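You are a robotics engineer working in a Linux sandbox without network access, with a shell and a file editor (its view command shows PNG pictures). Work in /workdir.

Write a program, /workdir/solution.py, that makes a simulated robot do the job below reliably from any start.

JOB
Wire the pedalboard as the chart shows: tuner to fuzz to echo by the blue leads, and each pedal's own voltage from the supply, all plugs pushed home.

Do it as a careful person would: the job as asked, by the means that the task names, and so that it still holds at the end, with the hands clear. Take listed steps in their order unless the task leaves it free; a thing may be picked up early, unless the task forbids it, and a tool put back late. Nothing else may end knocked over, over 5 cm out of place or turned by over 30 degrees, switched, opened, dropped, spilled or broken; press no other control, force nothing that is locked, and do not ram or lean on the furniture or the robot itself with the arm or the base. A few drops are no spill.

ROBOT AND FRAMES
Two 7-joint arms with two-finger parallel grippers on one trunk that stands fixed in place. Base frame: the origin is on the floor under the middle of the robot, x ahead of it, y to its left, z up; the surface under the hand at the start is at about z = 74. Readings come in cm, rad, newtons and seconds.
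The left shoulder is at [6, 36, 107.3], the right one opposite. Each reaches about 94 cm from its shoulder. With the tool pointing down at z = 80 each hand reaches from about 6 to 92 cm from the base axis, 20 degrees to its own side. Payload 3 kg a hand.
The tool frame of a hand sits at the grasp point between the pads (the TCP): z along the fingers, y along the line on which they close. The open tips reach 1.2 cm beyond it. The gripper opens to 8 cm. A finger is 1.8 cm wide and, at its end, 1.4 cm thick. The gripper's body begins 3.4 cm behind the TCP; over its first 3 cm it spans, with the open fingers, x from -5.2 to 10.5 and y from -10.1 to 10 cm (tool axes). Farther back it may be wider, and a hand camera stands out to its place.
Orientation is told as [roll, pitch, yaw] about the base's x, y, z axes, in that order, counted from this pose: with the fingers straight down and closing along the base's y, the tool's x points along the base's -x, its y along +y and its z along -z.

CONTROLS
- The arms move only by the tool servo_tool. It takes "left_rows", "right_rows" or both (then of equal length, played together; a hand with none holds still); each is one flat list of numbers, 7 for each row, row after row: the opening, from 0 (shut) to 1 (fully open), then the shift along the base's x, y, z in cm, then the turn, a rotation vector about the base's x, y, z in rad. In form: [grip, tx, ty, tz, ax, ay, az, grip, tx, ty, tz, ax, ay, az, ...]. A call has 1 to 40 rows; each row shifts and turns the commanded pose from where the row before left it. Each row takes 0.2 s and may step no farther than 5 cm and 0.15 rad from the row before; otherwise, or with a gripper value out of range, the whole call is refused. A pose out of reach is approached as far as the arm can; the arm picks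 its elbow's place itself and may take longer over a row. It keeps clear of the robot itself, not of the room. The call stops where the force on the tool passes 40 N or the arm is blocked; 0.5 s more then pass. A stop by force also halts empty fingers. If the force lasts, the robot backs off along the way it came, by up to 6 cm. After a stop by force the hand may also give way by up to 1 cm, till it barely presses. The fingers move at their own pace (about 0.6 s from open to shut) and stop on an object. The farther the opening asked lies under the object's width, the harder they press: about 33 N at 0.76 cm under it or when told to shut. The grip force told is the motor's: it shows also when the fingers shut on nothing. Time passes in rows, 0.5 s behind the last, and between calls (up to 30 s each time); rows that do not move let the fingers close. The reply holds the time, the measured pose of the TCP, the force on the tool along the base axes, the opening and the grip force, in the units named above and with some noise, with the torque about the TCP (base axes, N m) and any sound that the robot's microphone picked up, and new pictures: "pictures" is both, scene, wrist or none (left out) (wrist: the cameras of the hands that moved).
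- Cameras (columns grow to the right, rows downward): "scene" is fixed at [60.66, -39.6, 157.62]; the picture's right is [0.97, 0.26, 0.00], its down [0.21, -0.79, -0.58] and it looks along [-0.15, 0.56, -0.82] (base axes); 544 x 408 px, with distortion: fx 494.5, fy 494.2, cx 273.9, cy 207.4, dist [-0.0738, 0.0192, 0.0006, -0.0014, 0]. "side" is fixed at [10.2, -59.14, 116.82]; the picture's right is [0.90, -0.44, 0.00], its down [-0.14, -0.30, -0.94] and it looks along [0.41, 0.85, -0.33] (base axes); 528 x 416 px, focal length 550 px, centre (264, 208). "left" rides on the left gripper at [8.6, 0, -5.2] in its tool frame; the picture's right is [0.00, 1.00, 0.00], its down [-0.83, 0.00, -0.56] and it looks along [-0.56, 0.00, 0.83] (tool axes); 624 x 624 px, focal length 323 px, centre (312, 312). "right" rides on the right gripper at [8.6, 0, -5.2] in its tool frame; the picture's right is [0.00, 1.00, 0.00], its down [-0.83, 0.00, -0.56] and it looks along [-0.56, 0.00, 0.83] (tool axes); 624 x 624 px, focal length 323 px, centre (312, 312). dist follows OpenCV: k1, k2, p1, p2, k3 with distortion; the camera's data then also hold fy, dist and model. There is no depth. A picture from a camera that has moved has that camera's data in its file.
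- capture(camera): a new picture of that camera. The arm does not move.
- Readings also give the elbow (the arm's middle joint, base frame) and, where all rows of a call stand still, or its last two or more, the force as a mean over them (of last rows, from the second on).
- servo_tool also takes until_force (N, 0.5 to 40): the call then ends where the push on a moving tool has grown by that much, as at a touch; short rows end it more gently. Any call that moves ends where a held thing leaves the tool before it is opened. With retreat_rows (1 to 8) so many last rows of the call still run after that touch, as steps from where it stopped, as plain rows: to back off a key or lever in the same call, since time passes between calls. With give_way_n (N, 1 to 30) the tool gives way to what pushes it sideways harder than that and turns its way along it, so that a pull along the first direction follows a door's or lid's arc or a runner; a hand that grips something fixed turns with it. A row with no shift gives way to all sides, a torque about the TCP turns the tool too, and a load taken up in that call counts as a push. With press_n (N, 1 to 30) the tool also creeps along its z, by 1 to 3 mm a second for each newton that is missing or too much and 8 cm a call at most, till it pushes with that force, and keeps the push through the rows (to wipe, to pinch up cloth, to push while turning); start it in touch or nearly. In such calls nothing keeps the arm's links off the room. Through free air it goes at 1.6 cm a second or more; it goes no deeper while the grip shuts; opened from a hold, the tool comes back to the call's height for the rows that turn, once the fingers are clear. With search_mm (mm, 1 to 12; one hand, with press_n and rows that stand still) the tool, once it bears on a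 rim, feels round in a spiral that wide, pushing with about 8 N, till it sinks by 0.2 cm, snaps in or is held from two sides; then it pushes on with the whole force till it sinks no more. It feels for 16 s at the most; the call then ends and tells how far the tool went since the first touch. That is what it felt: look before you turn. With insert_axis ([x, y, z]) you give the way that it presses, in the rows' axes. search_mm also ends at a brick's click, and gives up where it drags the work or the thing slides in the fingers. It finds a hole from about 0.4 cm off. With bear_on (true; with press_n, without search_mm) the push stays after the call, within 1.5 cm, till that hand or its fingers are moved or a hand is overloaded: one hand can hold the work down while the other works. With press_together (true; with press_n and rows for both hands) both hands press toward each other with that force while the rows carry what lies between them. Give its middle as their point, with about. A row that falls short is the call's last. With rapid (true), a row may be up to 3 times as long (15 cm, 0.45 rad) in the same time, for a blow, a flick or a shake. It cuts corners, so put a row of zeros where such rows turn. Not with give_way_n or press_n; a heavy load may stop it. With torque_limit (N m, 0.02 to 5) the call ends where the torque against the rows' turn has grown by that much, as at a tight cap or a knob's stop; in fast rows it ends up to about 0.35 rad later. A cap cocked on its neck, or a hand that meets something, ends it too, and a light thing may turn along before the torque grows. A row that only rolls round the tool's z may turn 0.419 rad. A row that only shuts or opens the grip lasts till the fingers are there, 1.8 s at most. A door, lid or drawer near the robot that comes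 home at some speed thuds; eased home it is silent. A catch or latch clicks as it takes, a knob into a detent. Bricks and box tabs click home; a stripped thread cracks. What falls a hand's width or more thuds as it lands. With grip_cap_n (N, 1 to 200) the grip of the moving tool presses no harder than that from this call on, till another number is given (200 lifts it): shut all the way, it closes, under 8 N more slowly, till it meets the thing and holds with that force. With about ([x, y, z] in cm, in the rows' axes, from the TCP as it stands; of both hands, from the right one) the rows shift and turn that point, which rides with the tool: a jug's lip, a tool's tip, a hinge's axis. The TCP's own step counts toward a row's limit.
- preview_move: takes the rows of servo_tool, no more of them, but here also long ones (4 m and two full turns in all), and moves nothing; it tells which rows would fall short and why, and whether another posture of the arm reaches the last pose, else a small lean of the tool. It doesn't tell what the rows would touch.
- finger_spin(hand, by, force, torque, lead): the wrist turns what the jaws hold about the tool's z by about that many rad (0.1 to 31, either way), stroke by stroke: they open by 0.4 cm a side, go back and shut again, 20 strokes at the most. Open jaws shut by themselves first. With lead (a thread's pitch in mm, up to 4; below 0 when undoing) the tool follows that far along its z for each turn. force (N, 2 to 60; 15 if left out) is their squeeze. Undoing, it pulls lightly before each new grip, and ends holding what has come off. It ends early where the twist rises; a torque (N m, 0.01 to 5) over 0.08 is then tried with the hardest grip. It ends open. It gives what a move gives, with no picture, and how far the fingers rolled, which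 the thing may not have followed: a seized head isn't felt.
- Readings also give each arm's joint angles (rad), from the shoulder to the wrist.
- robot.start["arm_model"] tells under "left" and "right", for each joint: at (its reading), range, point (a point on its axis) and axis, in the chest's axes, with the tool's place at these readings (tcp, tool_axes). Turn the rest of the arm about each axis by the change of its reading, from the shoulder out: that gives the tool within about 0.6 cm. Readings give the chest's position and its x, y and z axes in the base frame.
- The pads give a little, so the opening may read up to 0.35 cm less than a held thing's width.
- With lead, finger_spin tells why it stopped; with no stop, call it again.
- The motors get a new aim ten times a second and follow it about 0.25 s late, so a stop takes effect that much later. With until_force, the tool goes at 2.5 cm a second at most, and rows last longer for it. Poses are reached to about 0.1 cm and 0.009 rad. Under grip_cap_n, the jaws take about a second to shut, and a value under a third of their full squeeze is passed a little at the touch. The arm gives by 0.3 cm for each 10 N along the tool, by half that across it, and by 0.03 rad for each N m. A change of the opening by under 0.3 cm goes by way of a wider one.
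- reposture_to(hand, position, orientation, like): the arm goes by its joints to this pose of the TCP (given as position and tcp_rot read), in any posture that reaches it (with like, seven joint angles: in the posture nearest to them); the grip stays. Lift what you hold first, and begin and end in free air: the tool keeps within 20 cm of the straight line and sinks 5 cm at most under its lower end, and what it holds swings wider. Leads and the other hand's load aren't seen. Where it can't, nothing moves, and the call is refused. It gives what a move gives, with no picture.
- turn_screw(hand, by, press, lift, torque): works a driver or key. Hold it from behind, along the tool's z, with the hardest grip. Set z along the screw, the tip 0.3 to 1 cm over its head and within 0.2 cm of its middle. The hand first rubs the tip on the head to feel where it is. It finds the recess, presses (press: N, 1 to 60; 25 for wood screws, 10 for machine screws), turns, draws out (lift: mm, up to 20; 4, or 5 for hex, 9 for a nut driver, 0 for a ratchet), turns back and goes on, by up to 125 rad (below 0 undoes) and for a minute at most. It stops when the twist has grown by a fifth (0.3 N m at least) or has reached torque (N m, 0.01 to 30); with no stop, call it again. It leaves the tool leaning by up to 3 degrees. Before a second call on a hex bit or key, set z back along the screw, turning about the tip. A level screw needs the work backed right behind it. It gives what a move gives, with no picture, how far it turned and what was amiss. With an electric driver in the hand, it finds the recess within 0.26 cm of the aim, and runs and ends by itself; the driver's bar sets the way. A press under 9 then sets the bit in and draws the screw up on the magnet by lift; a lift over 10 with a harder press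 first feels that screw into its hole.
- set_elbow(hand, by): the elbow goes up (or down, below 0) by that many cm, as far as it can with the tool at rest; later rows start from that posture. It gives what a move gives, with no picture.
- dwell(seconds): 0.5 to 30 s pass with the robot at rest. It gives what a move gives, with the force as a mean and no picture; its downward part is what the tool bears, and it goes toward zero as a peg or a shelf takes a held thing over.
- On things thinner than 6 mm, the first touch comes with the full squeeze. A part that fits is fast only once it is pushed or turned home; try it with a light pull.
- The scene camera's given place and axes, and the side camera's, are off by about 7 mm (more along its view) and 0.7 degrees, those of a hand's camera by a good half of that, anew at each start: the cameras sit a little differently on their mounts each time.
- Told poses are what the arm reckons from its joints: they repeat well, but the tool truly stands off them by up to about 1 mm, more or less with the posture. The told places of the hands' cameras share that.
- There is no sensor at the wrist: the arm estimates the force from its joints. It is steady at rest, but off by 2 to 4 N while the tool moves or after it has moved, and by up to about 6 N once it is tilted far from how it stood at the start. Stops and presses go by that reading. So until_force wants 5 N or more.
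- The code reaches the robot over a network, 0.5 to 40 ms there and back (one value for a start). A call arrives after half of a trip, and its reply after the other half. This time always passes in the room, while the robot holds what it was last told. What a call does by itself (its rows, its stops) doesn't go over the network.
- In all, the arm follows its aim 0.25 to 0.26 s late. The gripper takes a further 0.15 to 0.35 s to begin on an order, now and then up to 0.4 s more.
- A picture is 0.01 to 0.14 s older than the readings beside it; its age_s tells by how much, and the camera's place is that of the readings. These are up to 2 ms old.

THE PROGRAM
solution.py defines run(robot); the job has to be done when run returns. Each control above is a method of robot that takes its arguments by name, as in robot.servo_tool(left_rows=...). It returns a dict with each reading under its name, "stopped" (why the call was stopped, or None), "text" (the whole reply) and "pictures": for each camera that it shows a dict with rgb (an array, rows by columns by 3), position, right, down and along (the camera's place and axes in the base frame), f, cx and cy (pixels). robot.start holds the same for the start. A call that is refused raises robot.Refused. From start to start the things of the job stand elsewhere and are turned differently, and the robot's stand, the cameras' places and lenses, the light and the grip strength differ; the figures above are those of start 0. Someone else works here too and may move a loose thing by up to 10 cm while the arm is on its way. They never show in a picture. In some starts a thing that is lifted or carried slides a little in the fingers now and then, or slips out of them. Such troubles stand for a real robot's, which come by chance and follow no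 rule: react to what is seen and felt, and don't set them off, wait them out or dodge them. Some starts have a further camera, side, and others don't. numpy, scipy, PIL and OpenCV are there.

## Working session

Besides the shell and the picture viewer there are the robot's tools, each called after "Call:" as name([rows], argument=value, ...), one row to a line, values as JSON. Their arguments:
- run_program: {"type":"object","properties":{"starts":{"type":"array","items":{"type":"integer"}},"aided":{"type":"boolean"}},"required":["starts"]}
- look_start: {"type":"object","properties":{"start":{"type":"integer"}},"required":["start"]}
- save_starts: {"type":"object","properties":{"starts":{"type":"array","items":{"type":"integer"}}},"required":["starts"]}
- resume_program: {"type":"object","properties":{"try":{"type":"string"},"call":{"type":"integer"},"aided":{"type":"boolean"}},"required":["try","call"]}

Start 0 reads:
t: 0.0
left_position: [55.16, 36.07, 105.28]
left_tcp_rot: [0.0, -0.002, 0.0]
left_force: [0.0, 0.0, 0.0]
left_torque: [0.0, 0.0, 0.0]
left_opening: 7.99
left_finger_force: 0.1
left_joint angles: [-0.009, -0.147, 0.007, 2.286, 0.002, 1.0, -0.002]
left_elbow: [9.6, 36.0, 139.8]
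right_position: [40.85, -4.06, 110.87]
right_tcp_rot: [0.0, 0.0, 0.0]
right_force: [0.0, 0.0, 0.0]
right_torque: [0.0, 0.0, 0.0]
right_opening: 7.99
right_finger_force: 0.0
right_joint angles: [0.578, -0.255, 0.152, 2.25, 0.042, 1.145, 0.709]
right_elbow: [5.2, -34.98, 139.9]
chest position: [-0.0, -0.0, 107.28]
chest axes: [[1.0, 0.0, 0.0], [0.0, 1.0, 0.0], [0.0, 0.0, 1.0]]
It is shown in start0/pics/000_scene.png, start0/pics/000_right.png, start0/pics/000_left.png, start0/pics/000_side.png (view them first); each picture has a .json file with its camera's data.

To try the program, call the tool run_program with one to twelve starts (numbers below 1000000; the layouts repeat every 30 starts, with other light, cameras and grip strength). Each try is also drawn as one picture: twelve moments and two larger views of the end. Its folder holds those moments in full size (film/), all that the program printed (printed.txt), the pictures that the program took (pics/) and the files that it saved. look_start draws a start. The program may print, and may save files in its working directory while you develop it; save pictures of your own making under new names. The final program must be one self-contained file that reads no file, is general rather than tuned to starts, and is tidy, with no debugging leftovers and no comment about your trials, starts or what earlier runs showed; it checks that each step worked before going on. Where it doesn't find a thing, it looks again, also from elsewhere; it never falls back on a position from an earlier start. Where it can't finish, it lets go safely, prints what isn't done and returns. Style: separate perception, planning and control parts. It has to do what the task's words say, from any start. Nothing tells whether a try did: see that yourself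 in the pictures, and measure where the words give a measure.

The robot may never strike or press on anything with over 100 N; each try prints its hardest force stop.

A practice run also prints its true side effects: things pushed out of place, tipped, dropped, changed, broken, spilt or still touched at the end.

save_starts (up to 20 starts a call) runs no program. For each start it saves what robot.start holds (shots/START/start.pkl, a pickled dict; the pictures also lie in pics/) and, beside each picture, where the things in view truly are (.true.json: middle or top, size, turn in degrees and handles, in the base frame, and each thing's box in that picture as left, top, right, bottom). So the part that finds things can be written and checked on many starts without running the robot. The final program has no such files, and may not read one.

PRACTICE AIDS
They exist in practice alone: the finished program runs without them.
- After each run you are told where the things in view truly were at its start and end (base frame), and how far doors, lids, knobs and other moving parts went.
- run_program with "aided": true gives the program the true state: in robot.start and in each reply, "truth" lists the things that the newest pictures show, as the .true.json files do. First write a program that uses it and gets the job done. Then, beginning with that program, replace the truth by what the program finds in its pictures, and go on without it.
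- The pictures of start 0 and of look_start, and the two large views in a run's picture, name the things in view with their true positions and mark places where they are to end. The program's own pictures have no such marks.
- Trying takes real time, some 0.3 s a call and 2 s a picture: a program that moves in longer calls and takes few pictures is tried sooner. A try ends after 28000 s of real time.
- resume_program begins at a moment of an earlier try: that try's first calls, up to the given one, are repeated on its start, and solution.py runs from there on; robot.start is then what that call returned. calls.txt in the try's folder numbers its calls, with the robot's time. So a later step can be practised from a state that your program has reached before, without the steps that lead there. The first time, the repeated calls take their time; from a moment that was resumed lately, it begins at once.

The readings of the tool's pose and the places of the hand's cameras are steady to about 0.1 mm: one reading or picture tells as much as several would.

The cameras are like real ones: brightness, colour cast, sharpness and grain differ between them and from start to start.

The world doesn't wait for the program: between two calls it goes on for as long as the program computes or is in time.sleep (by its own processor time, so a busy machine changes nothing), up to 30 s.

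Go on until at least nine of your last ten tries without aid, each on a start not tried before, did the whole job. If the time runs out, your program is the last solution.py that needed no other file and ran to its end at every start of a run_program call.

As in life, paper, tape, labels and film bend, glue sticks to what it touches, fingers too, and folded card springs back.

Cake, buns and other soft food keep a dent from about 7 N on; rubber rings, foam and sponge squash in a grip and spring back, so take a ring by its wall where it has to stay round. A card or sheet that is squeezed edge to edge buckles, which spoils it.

```bash
cd /workdir && ls -laR . | head -50 && cat start0/pics/*.json && nproc && free -g && python3 --version
```

```text
.:
total 16
drwxr-xr-x  4 agent agent 4096 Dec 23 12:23 .
drwxr-xr-x 22 root  root  4096 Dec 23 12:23 ..
drwxr-xr-x  2 agent agent 4096 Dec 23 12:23 pics
drwxr-xr-x  3 agent agent 4096 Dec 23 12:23 start0

./pics:
total 8
drwxr-xr-x 2 agent agent 4096 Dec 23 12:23 .
drwxr-xr-x 4 agent agent 4096 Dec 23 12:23 ..

./start0:
total 12
drwxr-xr-x 3 agent agent 4096 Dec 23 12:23 .
drwxr-xr-x 4 agent agent 4096 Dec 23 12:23 ..
drwxr-xr-x 2 agent agent 4096 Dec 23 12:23 pics

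./start0/pics:
total 1668
drwxr-xr-x 2 agent agent   4096 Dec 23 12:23 .
drwxr-xr-x 3 agent agent   4096 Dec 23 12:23 ..
-rw-r--r-- 1 agent agent    194 Jan  1  1970 000_left.json
-rw-r--r-- 1 agent agent 500668 Jan  1  1970 000_left.png
-rw-r--r-- 1 agent agent    193 Jan  1  1970 000_right.json
-rw-r--r-- 1 agent agent 520877 Jan  1  1970 000_right.png
-rw-r--r-- 1 agent agent    274 Jan  1  1970 000_scene.json
-rw-r--r-- 1 agent agent 315208 Jan  1  1970 000_scene.png
-rw-r--r-- 1 agent agent    196 Jan  1  1970 000_side.json
-rw-r--r-- 1 agent agent 337688 Jan  1  1970 000_side.png
{"position": [46.53, 36.09, 110.47], "right": [-0.0003, 1.0, 0.0006], "down": [0.8265, -0.0001, 0.5629], "along": [0.5629, 0.0007, -0.8265], "f": 322.8, "cx": 312.0, "cy": 312.0, "age_s": 0.063}{"position": [32.11, -4.04, 116.0], "right": [-0.0001, 1.0, 0.0006], "down": [0.8271, -0.0003, 0.5622], "along": [0.5622, 0.0006, -0.8271], "f": 322.8, "cx": 312.0, "cy": 312.0, "age_s": 0.082}{"position": [60.66, -39.6, 157.62], "right": [0.9665, 0.2566, 0.0], "down": [0.2099, -0.7904, -0.5756], "along": [-0.1477, 0.5563, -0.8178], "f": 494.5, "cx": 273.9, "cy": 207.4, "fy": 494.2, "dist": [-0.0738, 0.0192, 0.0006, -0.0014, 0], "model": "radial", "age_s": 0.063}{"position": [10.2, -59.14, 116.82], "right": [0.8983, -0.4393, 0.0], "down": [-0.1443, -0.2951, -0.9445], "along": [0.4149, 0.8485, -0.3285], "f": 549.5, "cx": 264.0, "cy": 208.0, "age_s": 0.092}2
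               total        used        free      shared  buff/cache   available
Mem:               3           0           3           0           0           3
Swap:              0           0           0
Python 3.13.15
```

View /workdir/start0/pics/000_scene.png

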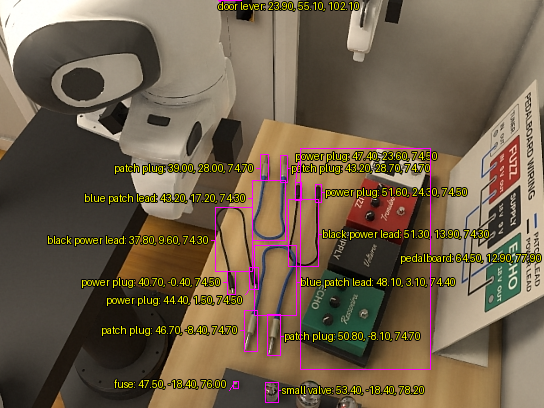

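View /workdir/start0/pics/000_right.png

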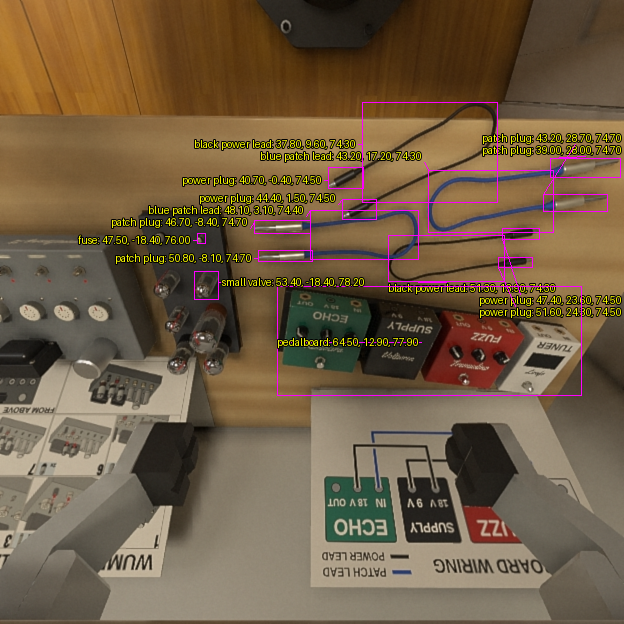

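View /workdir/start0/pics/000_left.png

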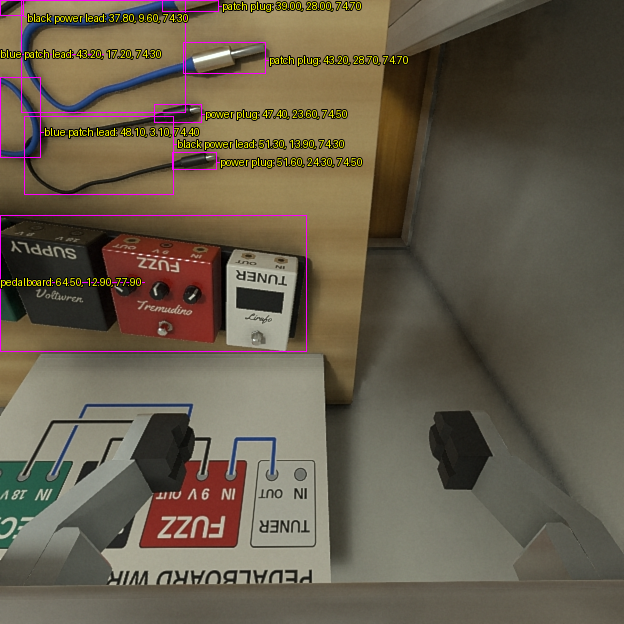

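View /workdir/start0/pics/000_side.png

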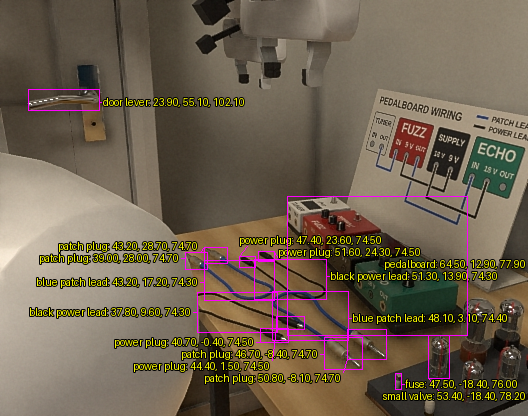

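Call:
save_starts(starts=[0,1,2,3,4,5,6,7,8,9,10,11,12,13,14,15,16,17,18,19])

```text
shots/0: start.pkl, pics/000_scene.true.json, pics/000_right.true.json, pics/000_left.true.json, pics/000_side.true.json
shots/1: start.pkl, pics/000_scene.true.json, pics/000_right.true.json, pics/000_left.true.json, pics/000_side.true.json
shots/2: start.pkl, pics/000_scene.true.json, pics/000_right.true.json, pics/000_left.true.json, pics/000_side.true.json
shots/3: start.pkl, pics/000_scene.true.json, pics/000_right.true.json, pics/000_left.true.json, pics/000_side.true.json
shots/4: start.pkl, pics/000_scene.true.json, pics/000_right.true.json, pics/000_left.true.json, pics/000_side.true.json
shots/5: start.pkl, pics/000_scene.true.json, pics/000_right.true.json, pics/000_left.true.json, pics/000_side.true.json
shots/6: start.pkl, pics/000_scene.true.json, pics/000_right.true.json, pics/000_left.true.json, pics/000_side.true.json
shots/7: start.pkl, pics/000_scene.true.json, pics/000_right.true.json, pics/000_left.true.json, pics/000_side.true.json
shots/8: start.pkl, pics/000_scene.true.json, pics/000_right.true.json, pics/000_left.true.json, pics/000_side.true.json
shots/9: start.pkl, pics/000_scene.true.json, pics/000_right.true.json, pics/000_left.true.json, pics/000_side.true.json
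shots/10: start.pkl, pics/000_scene.true.json, pics/000_right.true.json, pics/000_left.true.json, pics/000_side.true.json
shots/11: start.pkl, pics/000_scene.true.json, pics/000_right.true.json, pics/000_left.true.json, pics/000_side.true.json
shots/12: start.pkl, pics/000_scene.true.json, pics/000_right.true.json, pics/000_left.true.json, pics/000_side.true.json
shots/13: start.pkl, pics/000_scene.true.json, pics/000_right.true.json, pics/000_left.true.json, pics/000_side.true.json
shots/14: start.pkl, pics/000_scene.true.json, pics/000_right.true.json, pics/000_left.true.json, pics/000_side.true.json
shots/15: start.pkl, pics/000_scene.true.json, pics/000_right.true.json, pics/000_left.true.json, pics/000_side.true.json
shots/16: start.pkl, pics/000_scene.true.json, pics/000_right.true.json, pics/000_left.true.json, pics/000_side.true.json
shots/17: start.pkl, pics/000_scene.true.json, pics/000_right.true.json, pics/000_left.true.json, pics/000_side.true.json
shots/18: start.pkl, pics/000_scene.true.json, pics/000_right.true.json, pics/000_left.true.json, pics/000_side.true.json
shots/19: start.pkl, pics/000_scene.true.json, pics/000_right.true.json, pics/000_left.true.json, pics/000_side.true.json
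```

```bash
cd /workdir && pip list 2>/dev/null; which gcc g++ cc clang; python3 -c "import cv2; print(cv2.__version__)"; fc-list 2>/dev/null | head
```

```text
4.12.0which: no gcc in (/usr/local/sbin:/usr/local/bin:/usr/sbin:/usr/bin:/sbin:/bin)
which: no g++ in (/usr/local/sbin:/usr/local/bin:/usr/sbin:/usr/bin:/sbin:/bin)
which: no cc in (/usr/local/sbin:/usr/local/bin:/usr/sbin:/usr/bin:/sbin:/bin)
which: no clang in (/usr/local/sbin:/usr/local/bin:/usr/sbin:/usr/bin:/sbin:/bin)
```

Call:
save_starts(starts=[20,21,22,23,24,25,26,27,28,29])

```text
shots/20: start.pkl, pics/000_scene.true.json, pics/000_right.true.json, pics/000_left.true.json, pics/000_side.true.json
shots/21: start.pkl, pics/000_scene.true.json, pics/000_right.true.json, pics/000_left.true.json, pics/000_side.true.json
shots/22: start.pkl, pics/000_scene.true.json, pics/000_right.true.json, pics/000_left.true.json, pics/000_side.true.json
shots/23: start.pkl, pics/000_scene.true.json, pics/000_right.true.json, pics/000_left.true.json, pics/000_side.true.json
shots/24: start.pkl, pics/000_scene.true.json, pics/000_right.true.json, pics/000_left.true.json, pics/000_side.true.json
shots/25: start.pkl, pics/000_scene.true.json, pics/000_right.true.json, pics/000_left.true.json, pics/000_side.true.json
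shots/26: start.pkl, pics/000_scene.true.json, pics/000_right.true.json, pics/000_left.true.json, pics/000_side.true.json
shots/27: start.pkl, pics/000_scene.true.json, pics/000_right.true.json, pics/000_left.true.json, pics/000_side.true.json
shots/28: start.pkl, pics/000_scene.true.json, pics/000_right.true.json, pics/000_left.true.json, pics/000_side.true.json
shots/29: start.pkl, pics/000_scene.true.json, pics/000_right.true.json, pics/000_left.true.json, pics/000_side.true.json
```

```bash
cd /workdir && ls shots/0 shots/0/pics && cat shots/0/pics/000_right.true.json && python3 -c "
import pickle
d=pickle.load(open('shots/0/start.pkl','rb'))
for k,v in d.items():
    if k!='pictures': print(k, v)
print({k:{kk:(vv if kk!='rgb' else vv.shape) for kk,vv in v.items()} for k,v in d['pictures'].items()})
"; python3 -c "
import pkgutil
print([m.name for m in pkgutil.iter_modules() if 'site-packages' in str(m.module_finder)])"
```

```text
shots/0:
pics
start.pkl

shots/0/pics:
000_left.json
000_left.png
000_left.true.json
000_right.json
000_right.png
000_right.true.json
000_scene.json
000_scene.png
000_scene.true.json
000_side.json
000_side.png
000_side.true.json
{"time_s": 0.0, "things": [{"name": "blue patch lead", "centre": [43.2, 17.2, 74.3], "corners": [[42.2, 11.3, 74.3], [46.9, 12.4, 74.3], [43.8, 25.2, 74.7], [39.7, 24.4, 74.7]], "top_z": 74.7, "box": [428, 170, 553, 232]}, {"name": "patch plug", "centre": [39.0, 28.0, 74.7], "size": [1.4, 1.4, 7.2], "yaw": 10.0, "tilt": 90, "foot_top_z": [74.0, 75.4], "box": [550, 158, 620, 177]}, {"name": "patch plug", "centre": [43.2, 28.7, 74.7], "size": [1.4, 1.4, 7.2], "yaw": 11.0, "tilt": 90, "foot_top_z": [74.0, 75.4], "box": [543, 194, 607, 211]}, {"name": "blue patch lead", "centre": [48.1, 3.1, 74.4], "corners": [[46.5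, -4.8, 74.7], [50.5, -4.5, 74.7], [49.8, 8.8, 74.7], [44.9, 8.3, 74.3]], "top_z": 74.7, "box": [310, 210, 418, 259]}, {"name": "patch plug", "centre": [50.8, -8.1, 74.7], "size": [1.4, 1.4, 7.2], "yaw": -176.0, "tilt": 90, "foot_top_z": [73.9, 75.5], "box": [258, 250, 312, 261]}, {"name": "patch plug", "centre": [46.7, -8.4, 74.7], "size": [1.4, 1.4, 7.2], "yaw": -176.0, "tilt": 90, "foot_top_z": [73.9, 75.5], "box": [254, 220, 310, 233]}, {"name": "black power lead", "centre": [51.3, 13.9, 74.3], "corners": [[50.3, 7.4, 74.2], [54.0, 7.7, 74.2], [51.9, 22.2, 74.5], [47.8, 21.5, 74.5]], "top_z": 74.5, "box": [388, 235, 504, 281]}, {"name": "power plug", "centre": [47.4, 23.6, 74.5], "size": [1.1, 1.1, 4.4], "yaw": 10.0, "tilt": 90, "foot_top_z": [74.0, 75.1], "box": [502, 228, 539, 239]}, {"name": "power plug", "centre": [51.6, 24.3, 74.5], "size": [1.1, 1.1, 4.4], "yaw": 10.0, "tilt": 90, "foot_top_z": [74.0, 75.1], "box": [498, 257, 532, 267]}, {"name": "black power lead", "centre": [37.8, 9.6, 74.3], "corners": [[39.7, 1.5, 74.5], [43.4, 3.5, 74.5], [36.7, 16.1, 74.2], [33.3, 14.6, 74.2]], "top_z": 74.5, "box": [362, 102, 497, 202]}, {"name": "power plug", "centre": [44.4, 1.5, 74.5], "size": [1.1, 1.1, 4.4], "yaw": -152.0, "tilt": 90, "foot_top_z": [74.0, 75.1], "box": [342, 199, 376, 219]}, {"name": "power plug", "centre": [40.7, -0.4, 74.5], "size": [1.1, 1.1, 4.4], "yaw": -152.0, "tilt": 90, "foot_top_z": [74.0, 75.1], "box": [328, 167, 363, 188]}, {"name": "door lever", "centre": [23.9, 55.1, 102.1], "handles": [[20.8, 47.3, 102.2]], "moves": "turns", "axis": [0.0, -1.0, 0.0], "pivot": [27.8, 53.1, 102.0], "now": -0.0, "shut_open": [0.0, 40.0]}, {"name": "pedalboard", "centre": [64.5, 12.9, 77.9], "size": [44.2, 12.2, 7.8], "yaw": -99.0, "tilt": 0, "foot_top_z":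 [74.0, 81.8], "box": [277, 286, 581, 395]}, {"name": "small valve", "centre": [53.4, -18.4, 78.2], "size": [2.1, 2.1, 5.8], "yaw": -30.0, "tilt": 0, "foot_top_z": [75.3, 81.1], "box": [194, 271, 218, 299]}, {"name": "fuse", "centre": [47.5, -18.4, 76.0], "size": [0.6, 0.6, 3.2], "yaw": -90.0, "tilt": 0, "foot_top_z": [74.4, 77.6], "box": [197, 233, 205, 243]}]}stopped None
text t: 0.0
left_position: [55.16, 36.07, 105.28]
left_tcp_rot: [0.0, -0.002, 0.0]
left_force: [0.0, 0.0, 0.0]
left_torque: [0.0, 0.0, 0.0]
left_opening: 7.99
left_finger_force: 0.1
left_joint angles: [-0.009, -0.147, 0.007, 2.286, 0.002, 1.0, -0.002]
left_elbow: [9.6, 36.0, 139.8]
right_position: [40.85, -4.06, 110.87]
right_tcp_rot: [0.0, 0.0, 0.0]
right_force: [0.0, 0.0, 0.0]
right_torque: [0.0, 0.0, 0.0]
right_opening: 7.99
right_finger_force: 0.0
right_joint angles: [0.578, -0.255, 0.152, 2.25, 0.042, 1.145, 0.709]
right_elbow: [5.2, -34.98, 139.9]
chest position: [-0.0, -0.0, 107.28]
chest axes: [[1.0, 0.0, 0.0], [0.0, 1.0, 0.0], [0.0, 0.0, 1.0]]
t 0.0
left_position [55.16, 36.07, 105.28]
left_tcp_rot [0.0, -0.002, 0.0]
left_force [0.0, 0.0, 0.0]
left_torque [0.0, 0.0, 0.0]
left_opening 7.99
left_finger_force 0.1
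left_joint angles [-0.009, -0.147, 0.007, 2.286, 0.002, 1.0, -0.002]
left_elbow [9.6, 36.0, 139.8]
right_position [40.85, -4.06, 110.87]
right_tcp_rot [0.0, 0.0, 0.0]
right_force [0.0, 0.0, 0.0]
right_torque [0.0, 0.0, 0.0]
right_opening 7.99
right_finger_force 0.0
right_joint angles [0.578, -0.255, 0.152, 2.25, 0.042, 1.145, 0.709]
right_elbow [5.2, -34.98, 139.9]
chest position [-0.0, -0.0, 107.28]
chest axes [[1.0, 0.0, 0.0], [0.0, 1.0, 0.0], [0.0, 0.0, 1.0]]
arm_model {'left': {'at': [-0.00803, -0.14591, 0.00646, 2.2869, 0.00105, 0.9992, -0.00209], 'range': [[-2.86234, 2.86234], [-1.72788, 1.72788], [-2.86234, 2.86234], [0.10472, 3.03687], [-2.86234, 2.86234], [-0.57596, 3.12414], [-3.64774, 2.07694]], 'point': [[6.0, 36.0, 0.0], [6.0, 36.0, 0.0], [1.41, 35.96, 31.26], [9.57, 35.98, 32.46], [46.35, 36.05, 18.68], [46.35, 36.05, 18.68], [55.16, 36.07, 7.99]], 'axis': [[0.0, 0.0, -1.0], [-0.008, 1.0, 0.0], [0.1454, 0.0012, -0.9894], [-0.0016, 1.0, 0.0009], [-0.8417, -0.0019, 0.5399], [-0.0022, 1.0, 0.0], [-0.0013, 0.0, 1.0]], 'slides': [False, False, False, False, False, False, False], 'tcp': [55.17, 36.07, -2.01], 'tool_axes': [[-1.0, -0.0001, -0.0013], [-0.0001, 1.0, 0.0], [0.0013, 0.0, -1.0]]}, 'right': {'at': [0.57823, -0.25552, 0.15202, 2.24955, 0.04189, 1.14476, 0.70808], 'range': [[-2.86234, 2.86234], [-1.72788, 1.72788], [-2.86234, 2.86234], [0.10472, 3.03687], [-2.86234, 2.86234], [-0.57596, 3.12414], [-3.64774, 2.07694]], 'point': [[6.0, -36.0, 0.0], [6.0, -36.0, 0.0], [-0.69, -40.36, 30.57], [5.24, -35.01, 32.64], [34.17, -9.79, 24.28], [34.17, -9.79, 24.28], [40.85, -4.06, 13.58]], 'axis': [[0.0, 0.0, 1.0], [-0.5466, 0.8374, 0.0], [-0.2116, -0.1381, 0.9675], [-0.6629, 0.7477, -0.0382], [0.6918, 0.5923, -0.413], [-0.6504, 0.7596, -0.0001], [0.0003, 0.0001, -1.0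]], 'slides': [False, False, False, False, False, False, False], 'tcp': [40.86, -4.06, 3.58], 'tool_axes': [[-1.0, 0.0, -0.0003], [0.0, 1.0, 0.0001], [0.0003, 0.0001, -1.0]]}}
{'scene': {'position': array([ 60.66, -39.6 , 157.62]), 'right': array([0.9665, 0.2566, 0.    ]), 'down': array([ 0.2099, -0.7904, -0.5756]), 'along': array([-0.1477,  0.5563, -0.8178]), 'f': 494.5, 'cx': 273.9, 'cy': 207.4, 'fy': 494.2, 'dist': array([-0.0738,  0.0192,  0.0006, -0.0014,  0.    ]), 'model': 'radial', 'age_s': 0.063, 'rgb': (408, 544, 3)}, 'right': {'position': array([ 32.11,  -4.04, 116.  ]), 'right': array([-1.e-04,  1.e+00,  6.e-04]), 'down': array([ 8.271e-01, -3.000e-04,  5.622e-01]), 'along': array([ 5.622e-01,  6.000e-04, -8.271e-01]), 'f': 322.8, 'cx': 312.0, 'cy': 312.0, 'age_s': 0.082, 'rgb': (624, 624, 3)}, 'left': {'position': array([ 46.53,  36.09, 110.47]), 'right': array([-3.e-04,  1.e+00,  6.e-04]), 'down': array([ 8.265e-01, -1.000e-04,  5.629e-01]), 'along': array([ 5.629e-01,  7.000e-04, -8.265e-01]), 'f': 322.8, 'cx': 312.0, 'cy': 312.0, 'age_s': 0.063, 'rgb': (624, 624, 3)}, 'side': {'position': array([ 10.2 , -59.14, 116.82]), 'right': array([ 0.8983, -0.4393,  0.    ]), 'down': array([-0.1443, -0.2951, -0.9445]), 'along': array([ 0.4149,  0.8485, -0.3285]), 'f': 549.5, 'cx': 264.0, 'cy': 208.0, 'age_s': 0.092, 'rgb': (416, 528, 3)}}
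['OpenGL', 'PIL', 'absl', 'etils', 'fsspec', 'glfw', 'importlib_resources', 'mujoco', 'numpy', 'scipy', 'typing_extensions', 'zipp']
```

```bash
cd /workdir && mkdir -p tmp && cat > tools.py <<'E'
import pickle, json, glob, numpy as np, cv2
from PIL import Image
def start(i): return pickle.load(open(f'/workdir/shots/{i}/start.pkl','rb'))
def truth(i):
    out={}
    for f in sorted(glob.glob(f'/workdir/shots/{i}/pics/*.true.json')):
        for t in json.load(open(f))['things']:
            out[(t['name'],tuple(t.get('centre',t.get('top',[]))))]=t
    return list(out.values())
def sheet(ims,cols,path,scale=1):
    h=max(i.shape[0] for i in ims); w=max(i.shape[1] for i in ims)
    rows=(len(ims)+cols-1)//cols
    S=np.zeros((rows*h,cols*w,3),np.uint8)
    for k,im in enumerate(ims):
        if im.ndim==2: im=np.dstack([im]*3)
        S[k//cols*h:k//cols*h+im.shape[0],k%cols*w:k%cols*w+im.shape[1]]=im
    if scale!=1: S=cv2.resize(S,None,fx=scale,fy=scale,interpolation=cv2.INTER_AREA if scale<1 else cv2.INTER_CUBIC)
    Image.fromarray(S).save(path)
E
python3 -c "
from tools import *
for i in range(30):
    d=start(i); T=truth(i)
    pb=[t for t in T if t['name']=='pedalboard']
    print(i,list(d['pictures']),d['left_position'],d['right_position'],d['left_tcp_rot'],d['right_tcp_rot'],d['chest position'],[(t['centre'],t['size'],t['yaw'],t['foot_top_z']) for t in pb], sorted(set(t['name'] for t in T if 'p' not in t['name'][:1] and 'lead' not in t['name'])))
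for k in range(5):
    sheet([start(i)['pictures']['right']['rgb'] for i in range(6*k,6*k+6)],3,f'tmp/r{k}.png')
    sheet([start(i)['pictures']['scene']['rgb'] for i in range(6*k,6*k+6)],3,f'tmp/s{k}.png')
"
```

```text
0 ['scene', 'right', 'left', 'side'] [55.16, 36.07, 105.28] [40.85, -4.06, 110.87] [0.0, -0.002, 0.0] [0.0, 0.0, 0.0] [-0.0, -0.0, 107.28] [([64.5, 12.9, 77.9], [44.2, 12.2, 7.8], -99.0, [74.0, 81.8])] ['door lever', 'fuse', 'small valve']
1 ['scene', 'right', 'left', 'side'] [45.39, 32.02, 104.27] [52.45, -11.52, 109.76] [0.0, 0.0, 0.0] [0.0, 0.0, 0.0] [0.0, -0.0, 107.3] [] ['door lever', 'fuse', 'rectifier valve', 'small valve']
2 ['scene', 'right', 'left', 'side'] [53.55, 41.75, 110.74] [61.73, -12.88, 104.76] [0.0, 0.0, 0.0] [0.0, 0.0, 0.002] [0.0, -0.01, 107.31] [] ['rectifier valve', 'small valve']
3 ['scene', 'right', 'left', 'side'] [48.5, 34.33, 105.66] [40.86, -4.14, 106.05] [-0.002, 0.0, 0.002] [0.0, 0.0, 0.0] [-0.02, -0.01, 107.3] [] ['door lever', 'fuse', 'small valve']
4 ['scene', 'right', 'left', 'side'] [45.15, 35.21, 105.19] [67.0, -14.66, 103.98] [0.0, 0.002, 0.0] [0.0, 0.0, -0.002] [0.01, 0.0, 107.3] [] ['door lever', 'rectifier valve', 'small valve']
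5 ['scene', 'right', 'left', 'side'] [49.32, 43.74, 104.69] [40.56, -6.32, 110.21] [0.001, 0.0, -0.003] [-0.002, 0.002, 0.0] [0.0, -0.0, 107.31] [] ['door', 'door lever', 'fuse']
6 ['scene', 'right', 'left', 'side'] [37.16, 36.72, 104.21] [40.84, -4.23, 107.12] [0.0, 0.0, -0.002] [0.0, 0.0, 0.0] [0.0, -0.0, 107.3] [] ['door lever', 'fuse', 'rectifier valve', 'small valve']
7 ['scene', 'right', 'left', 'side'] [42.21, 34.43, 104.45] [50.79, -11.85, 103.4] [0.0, 0.0, -0.002] [0.0, 0.0, 0.0] [0.0, -0.01, 107.3] [] ['door lever', 'fuse', 'small valve']
8 ['scene', 'right', 'left', 'side'] [41.43, 41.94, 101.19] [63.78, -2.89, 110.88] [-0.002, 0.002, -0.002] [0.0, 0.0, 0.0] [0.0, 0.0, 107.31] [] ['door lever', 'rectifier valve', 'small valve']
9 ['scene', 'right', 'left', 'side'] [47.85, 34.77, 103.23] [54.26, -9.26, 109.97] [0.0, 0.0, 0.0] [0.0, 0.0, 0.0] [-0.0, -0.0, 107.29] [] ['door lever', 'rectifier valve', 'small valve']
10 ['scene', 'right', 'left', 'side'] [45.42, 43.11, 101.93] [48.19, -5.67, 102.93] [0.0, 0.0, 0.0] [0.0, -0.002, 0.0] [0.01, -0.02, 107.29] [] ['door lever', 'fuse', 'rectifier valve', 'small valve']
11 ['scene', 'right', 'left', 'side'] [49.71, 40.99, 102.26] [63.69, -16.29, 102.24] [0.0, 0.0, -0.002] [0.0, 0.0, 0.0] [-0.0, 0.01, 107.31] [] ['door lever', 'rectifier valve', 'small valve']
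12 ['scene', 'right', 'left', 'side'] [47.31, 45.12, 104.3] [58.85, -0.21, 105.18] [0.0, 0.0, -0.002] [0.0, 0.0, 0.0] [0.0, 0.02, 107.3] [] ['door lever', 'fuse', 'rectifier valve', 'small valve']
13 ['scene', 'right', 'left', 'side'] [44.7, 39.41, 104.21] [63.37, -10.65, 109.19] [-0.002, 0.0, 0.002] [0.0, 0.0, 0.0] [0.0, 0.01, 107.3] [] ['door lever', 'rectifier valve']
14 ['scene', 'right', 'left', 'side'] [46.0, 40.76, 101.6] [48.48, -1.01, 110.34] [0.0, 0.0, 0.0] [0.0, 0.0, 0.002] [0.01, -0.0, 107.28] [] ['door lever', 'fuse', 'rectifier valve', 'small valve']
15 ['scene', 'right', 'left', 'side'] [45.95, 44.2, 106.87] [40.92, -3.31, 110.86] [0.0, 0.0, 0.0] [0.0, 0.0, 0.0] [0.0, 0.0, 107.3] [] ['door lever', 'fuse', 'small valve']
16 ['scene', 'right', 'left', 'side'] [55.89, 36.58, 100.97] [57.29, -17.83, 104.12] [0.0, 0.0, 0.0] [0.0, -0.002, -0.002] [0.01, 0.0, 107.3] [] ['door lever', 'fuse', 'small valve']
17 ['scene', 'right', 'left', 'side'] [51.22, 30.28, 107.86] [58.26, -11.67, 101.02] [0.0, 0.0, -0.003] [0.0, 0.0, -0.003] [-0.02, -0.01, 107.29] [] ['fuse', 'rectifier valve', 'small valve']
18 ['scene', 'right', 'left', 'side'] [43.84, 37.35, 107.0] [60.66, -10.52, 110.91] [0.0, 0.0, 0.0] [0.0, 0.0, -0.002] [0.0, 0.01, 107.31] [] ['door lever', 'rectifier valve', 'small valve']
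19 ['scene', 'right', 'left', 'side'] [56.99, 36.47, 107.55] [63.38, -19.53, 109.31] [0.0, 0.0, 0.0] [0.0, 0.0, 0.0] [-0.01, -0.03, 107.28] [] ['door lever', 'rectifier valve', 'small valve']
20 ['scene', 'right', 'left', 'side'] [40.83, 33.89, 110.86] [65.96, 0.67, 100.5] [0.0, 0.0, -0.002] [0.002, 0.0, 0.0] [0.02, 0.0, 107.31] [] ['rectifier valve', 'small valve', 'wiring chart']
21 ['scene', 'right', 'left', 'side'] [55.22, 40.54, 109.52] [40.9, -3.82, 107.28] [0.0, 0.0, 0.0] [0.0, 0.0, 0.0] [-0.03, -0.01, 107.31] [] ['door lever', 'fuse', 'rectifier valve', 'small valve']
22 ['scene', 'right', 'left', 'side'] [45.8, 33.75, 103.36] [50.64, -8.48, 105.95] [0.0, 0.001, 0.002] [0.0, -0.002, 0.0] [-0.01, 0.0, 107.32] [] ['door lever', 'fuse', 'rectifier valve', 'small valve']
23 ['scene', 'right', 'left', 'side'] [42.24, 36.74, 102.82] [48.29, -4.81, 104.03] [0.0, 0.0, 0.0] [-0.002, 0.0, 0.0] [-0.01, -0.01, 107.28] [] ['door lever', 'fuse', 'small valve']
24 ['scene', 'right', 'left', 'side'] [43.27, 34.26, 101.35] [52.24, -14.63, 101.32] [0.002, 0.002, 0.0] [0.0, 0.0, -0.002] [0.0, 0.0, 107.31] [] ['door lever', 'fuse', 'small valve']
25 ['scene', 'right', 'left', 'side'] [51.56, 39.03, 104.4] [59.01, -16.4, 105.77] [0.0, 0.0, -0.002] [0.0, 0.0, 0.0] [0.01, 0.0, 107.29] [] ['door lever', 'rectifier valve', 'small valve']
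26 ['scene', 'right', 'left', 'side'] [56.31, 33.03, 105.07] [63.67, -18.58, 108.9] [0.0, 0.0, -0.002] [0.0, 0.0, 0.0] [-0.01, -0.01, 107.29] [] ['door lever', 'rectifier valve', 'small valve']
27 ['scene', 'right', 'left', 'side'] [54.78, 42.51, 111.01] [64.2, -15.3, 107.73] [0.0, 0.0, 0.0] [0.0, 0.0, -0.002] [-0.0, -0.0, 107.3] [] ['door lever', 'rectifier valve', 'small valve']
28 ['scene', 'right', 'left', 'side'] [56.6, 34.07, 110.98] [58.24, -15.03, 109.06] [0.0, 0.0, -0.002] [0.0, 0.0, -0.002] [-0.01, -0.01, 107.31] [] ['door lever', 'rectifier valve', 'small valve']
29 ['scene', 'right', 'left', 'side'] [50.61, 35.57, 110.16] [62.28, -11.77, 107.83] [-0.002, -0.002, 0.0] [0.0, 0.0, 0.0] [0.0, 0.01, 107.31] [] ['door lever', 'rectifier valve', 'small valve']
```

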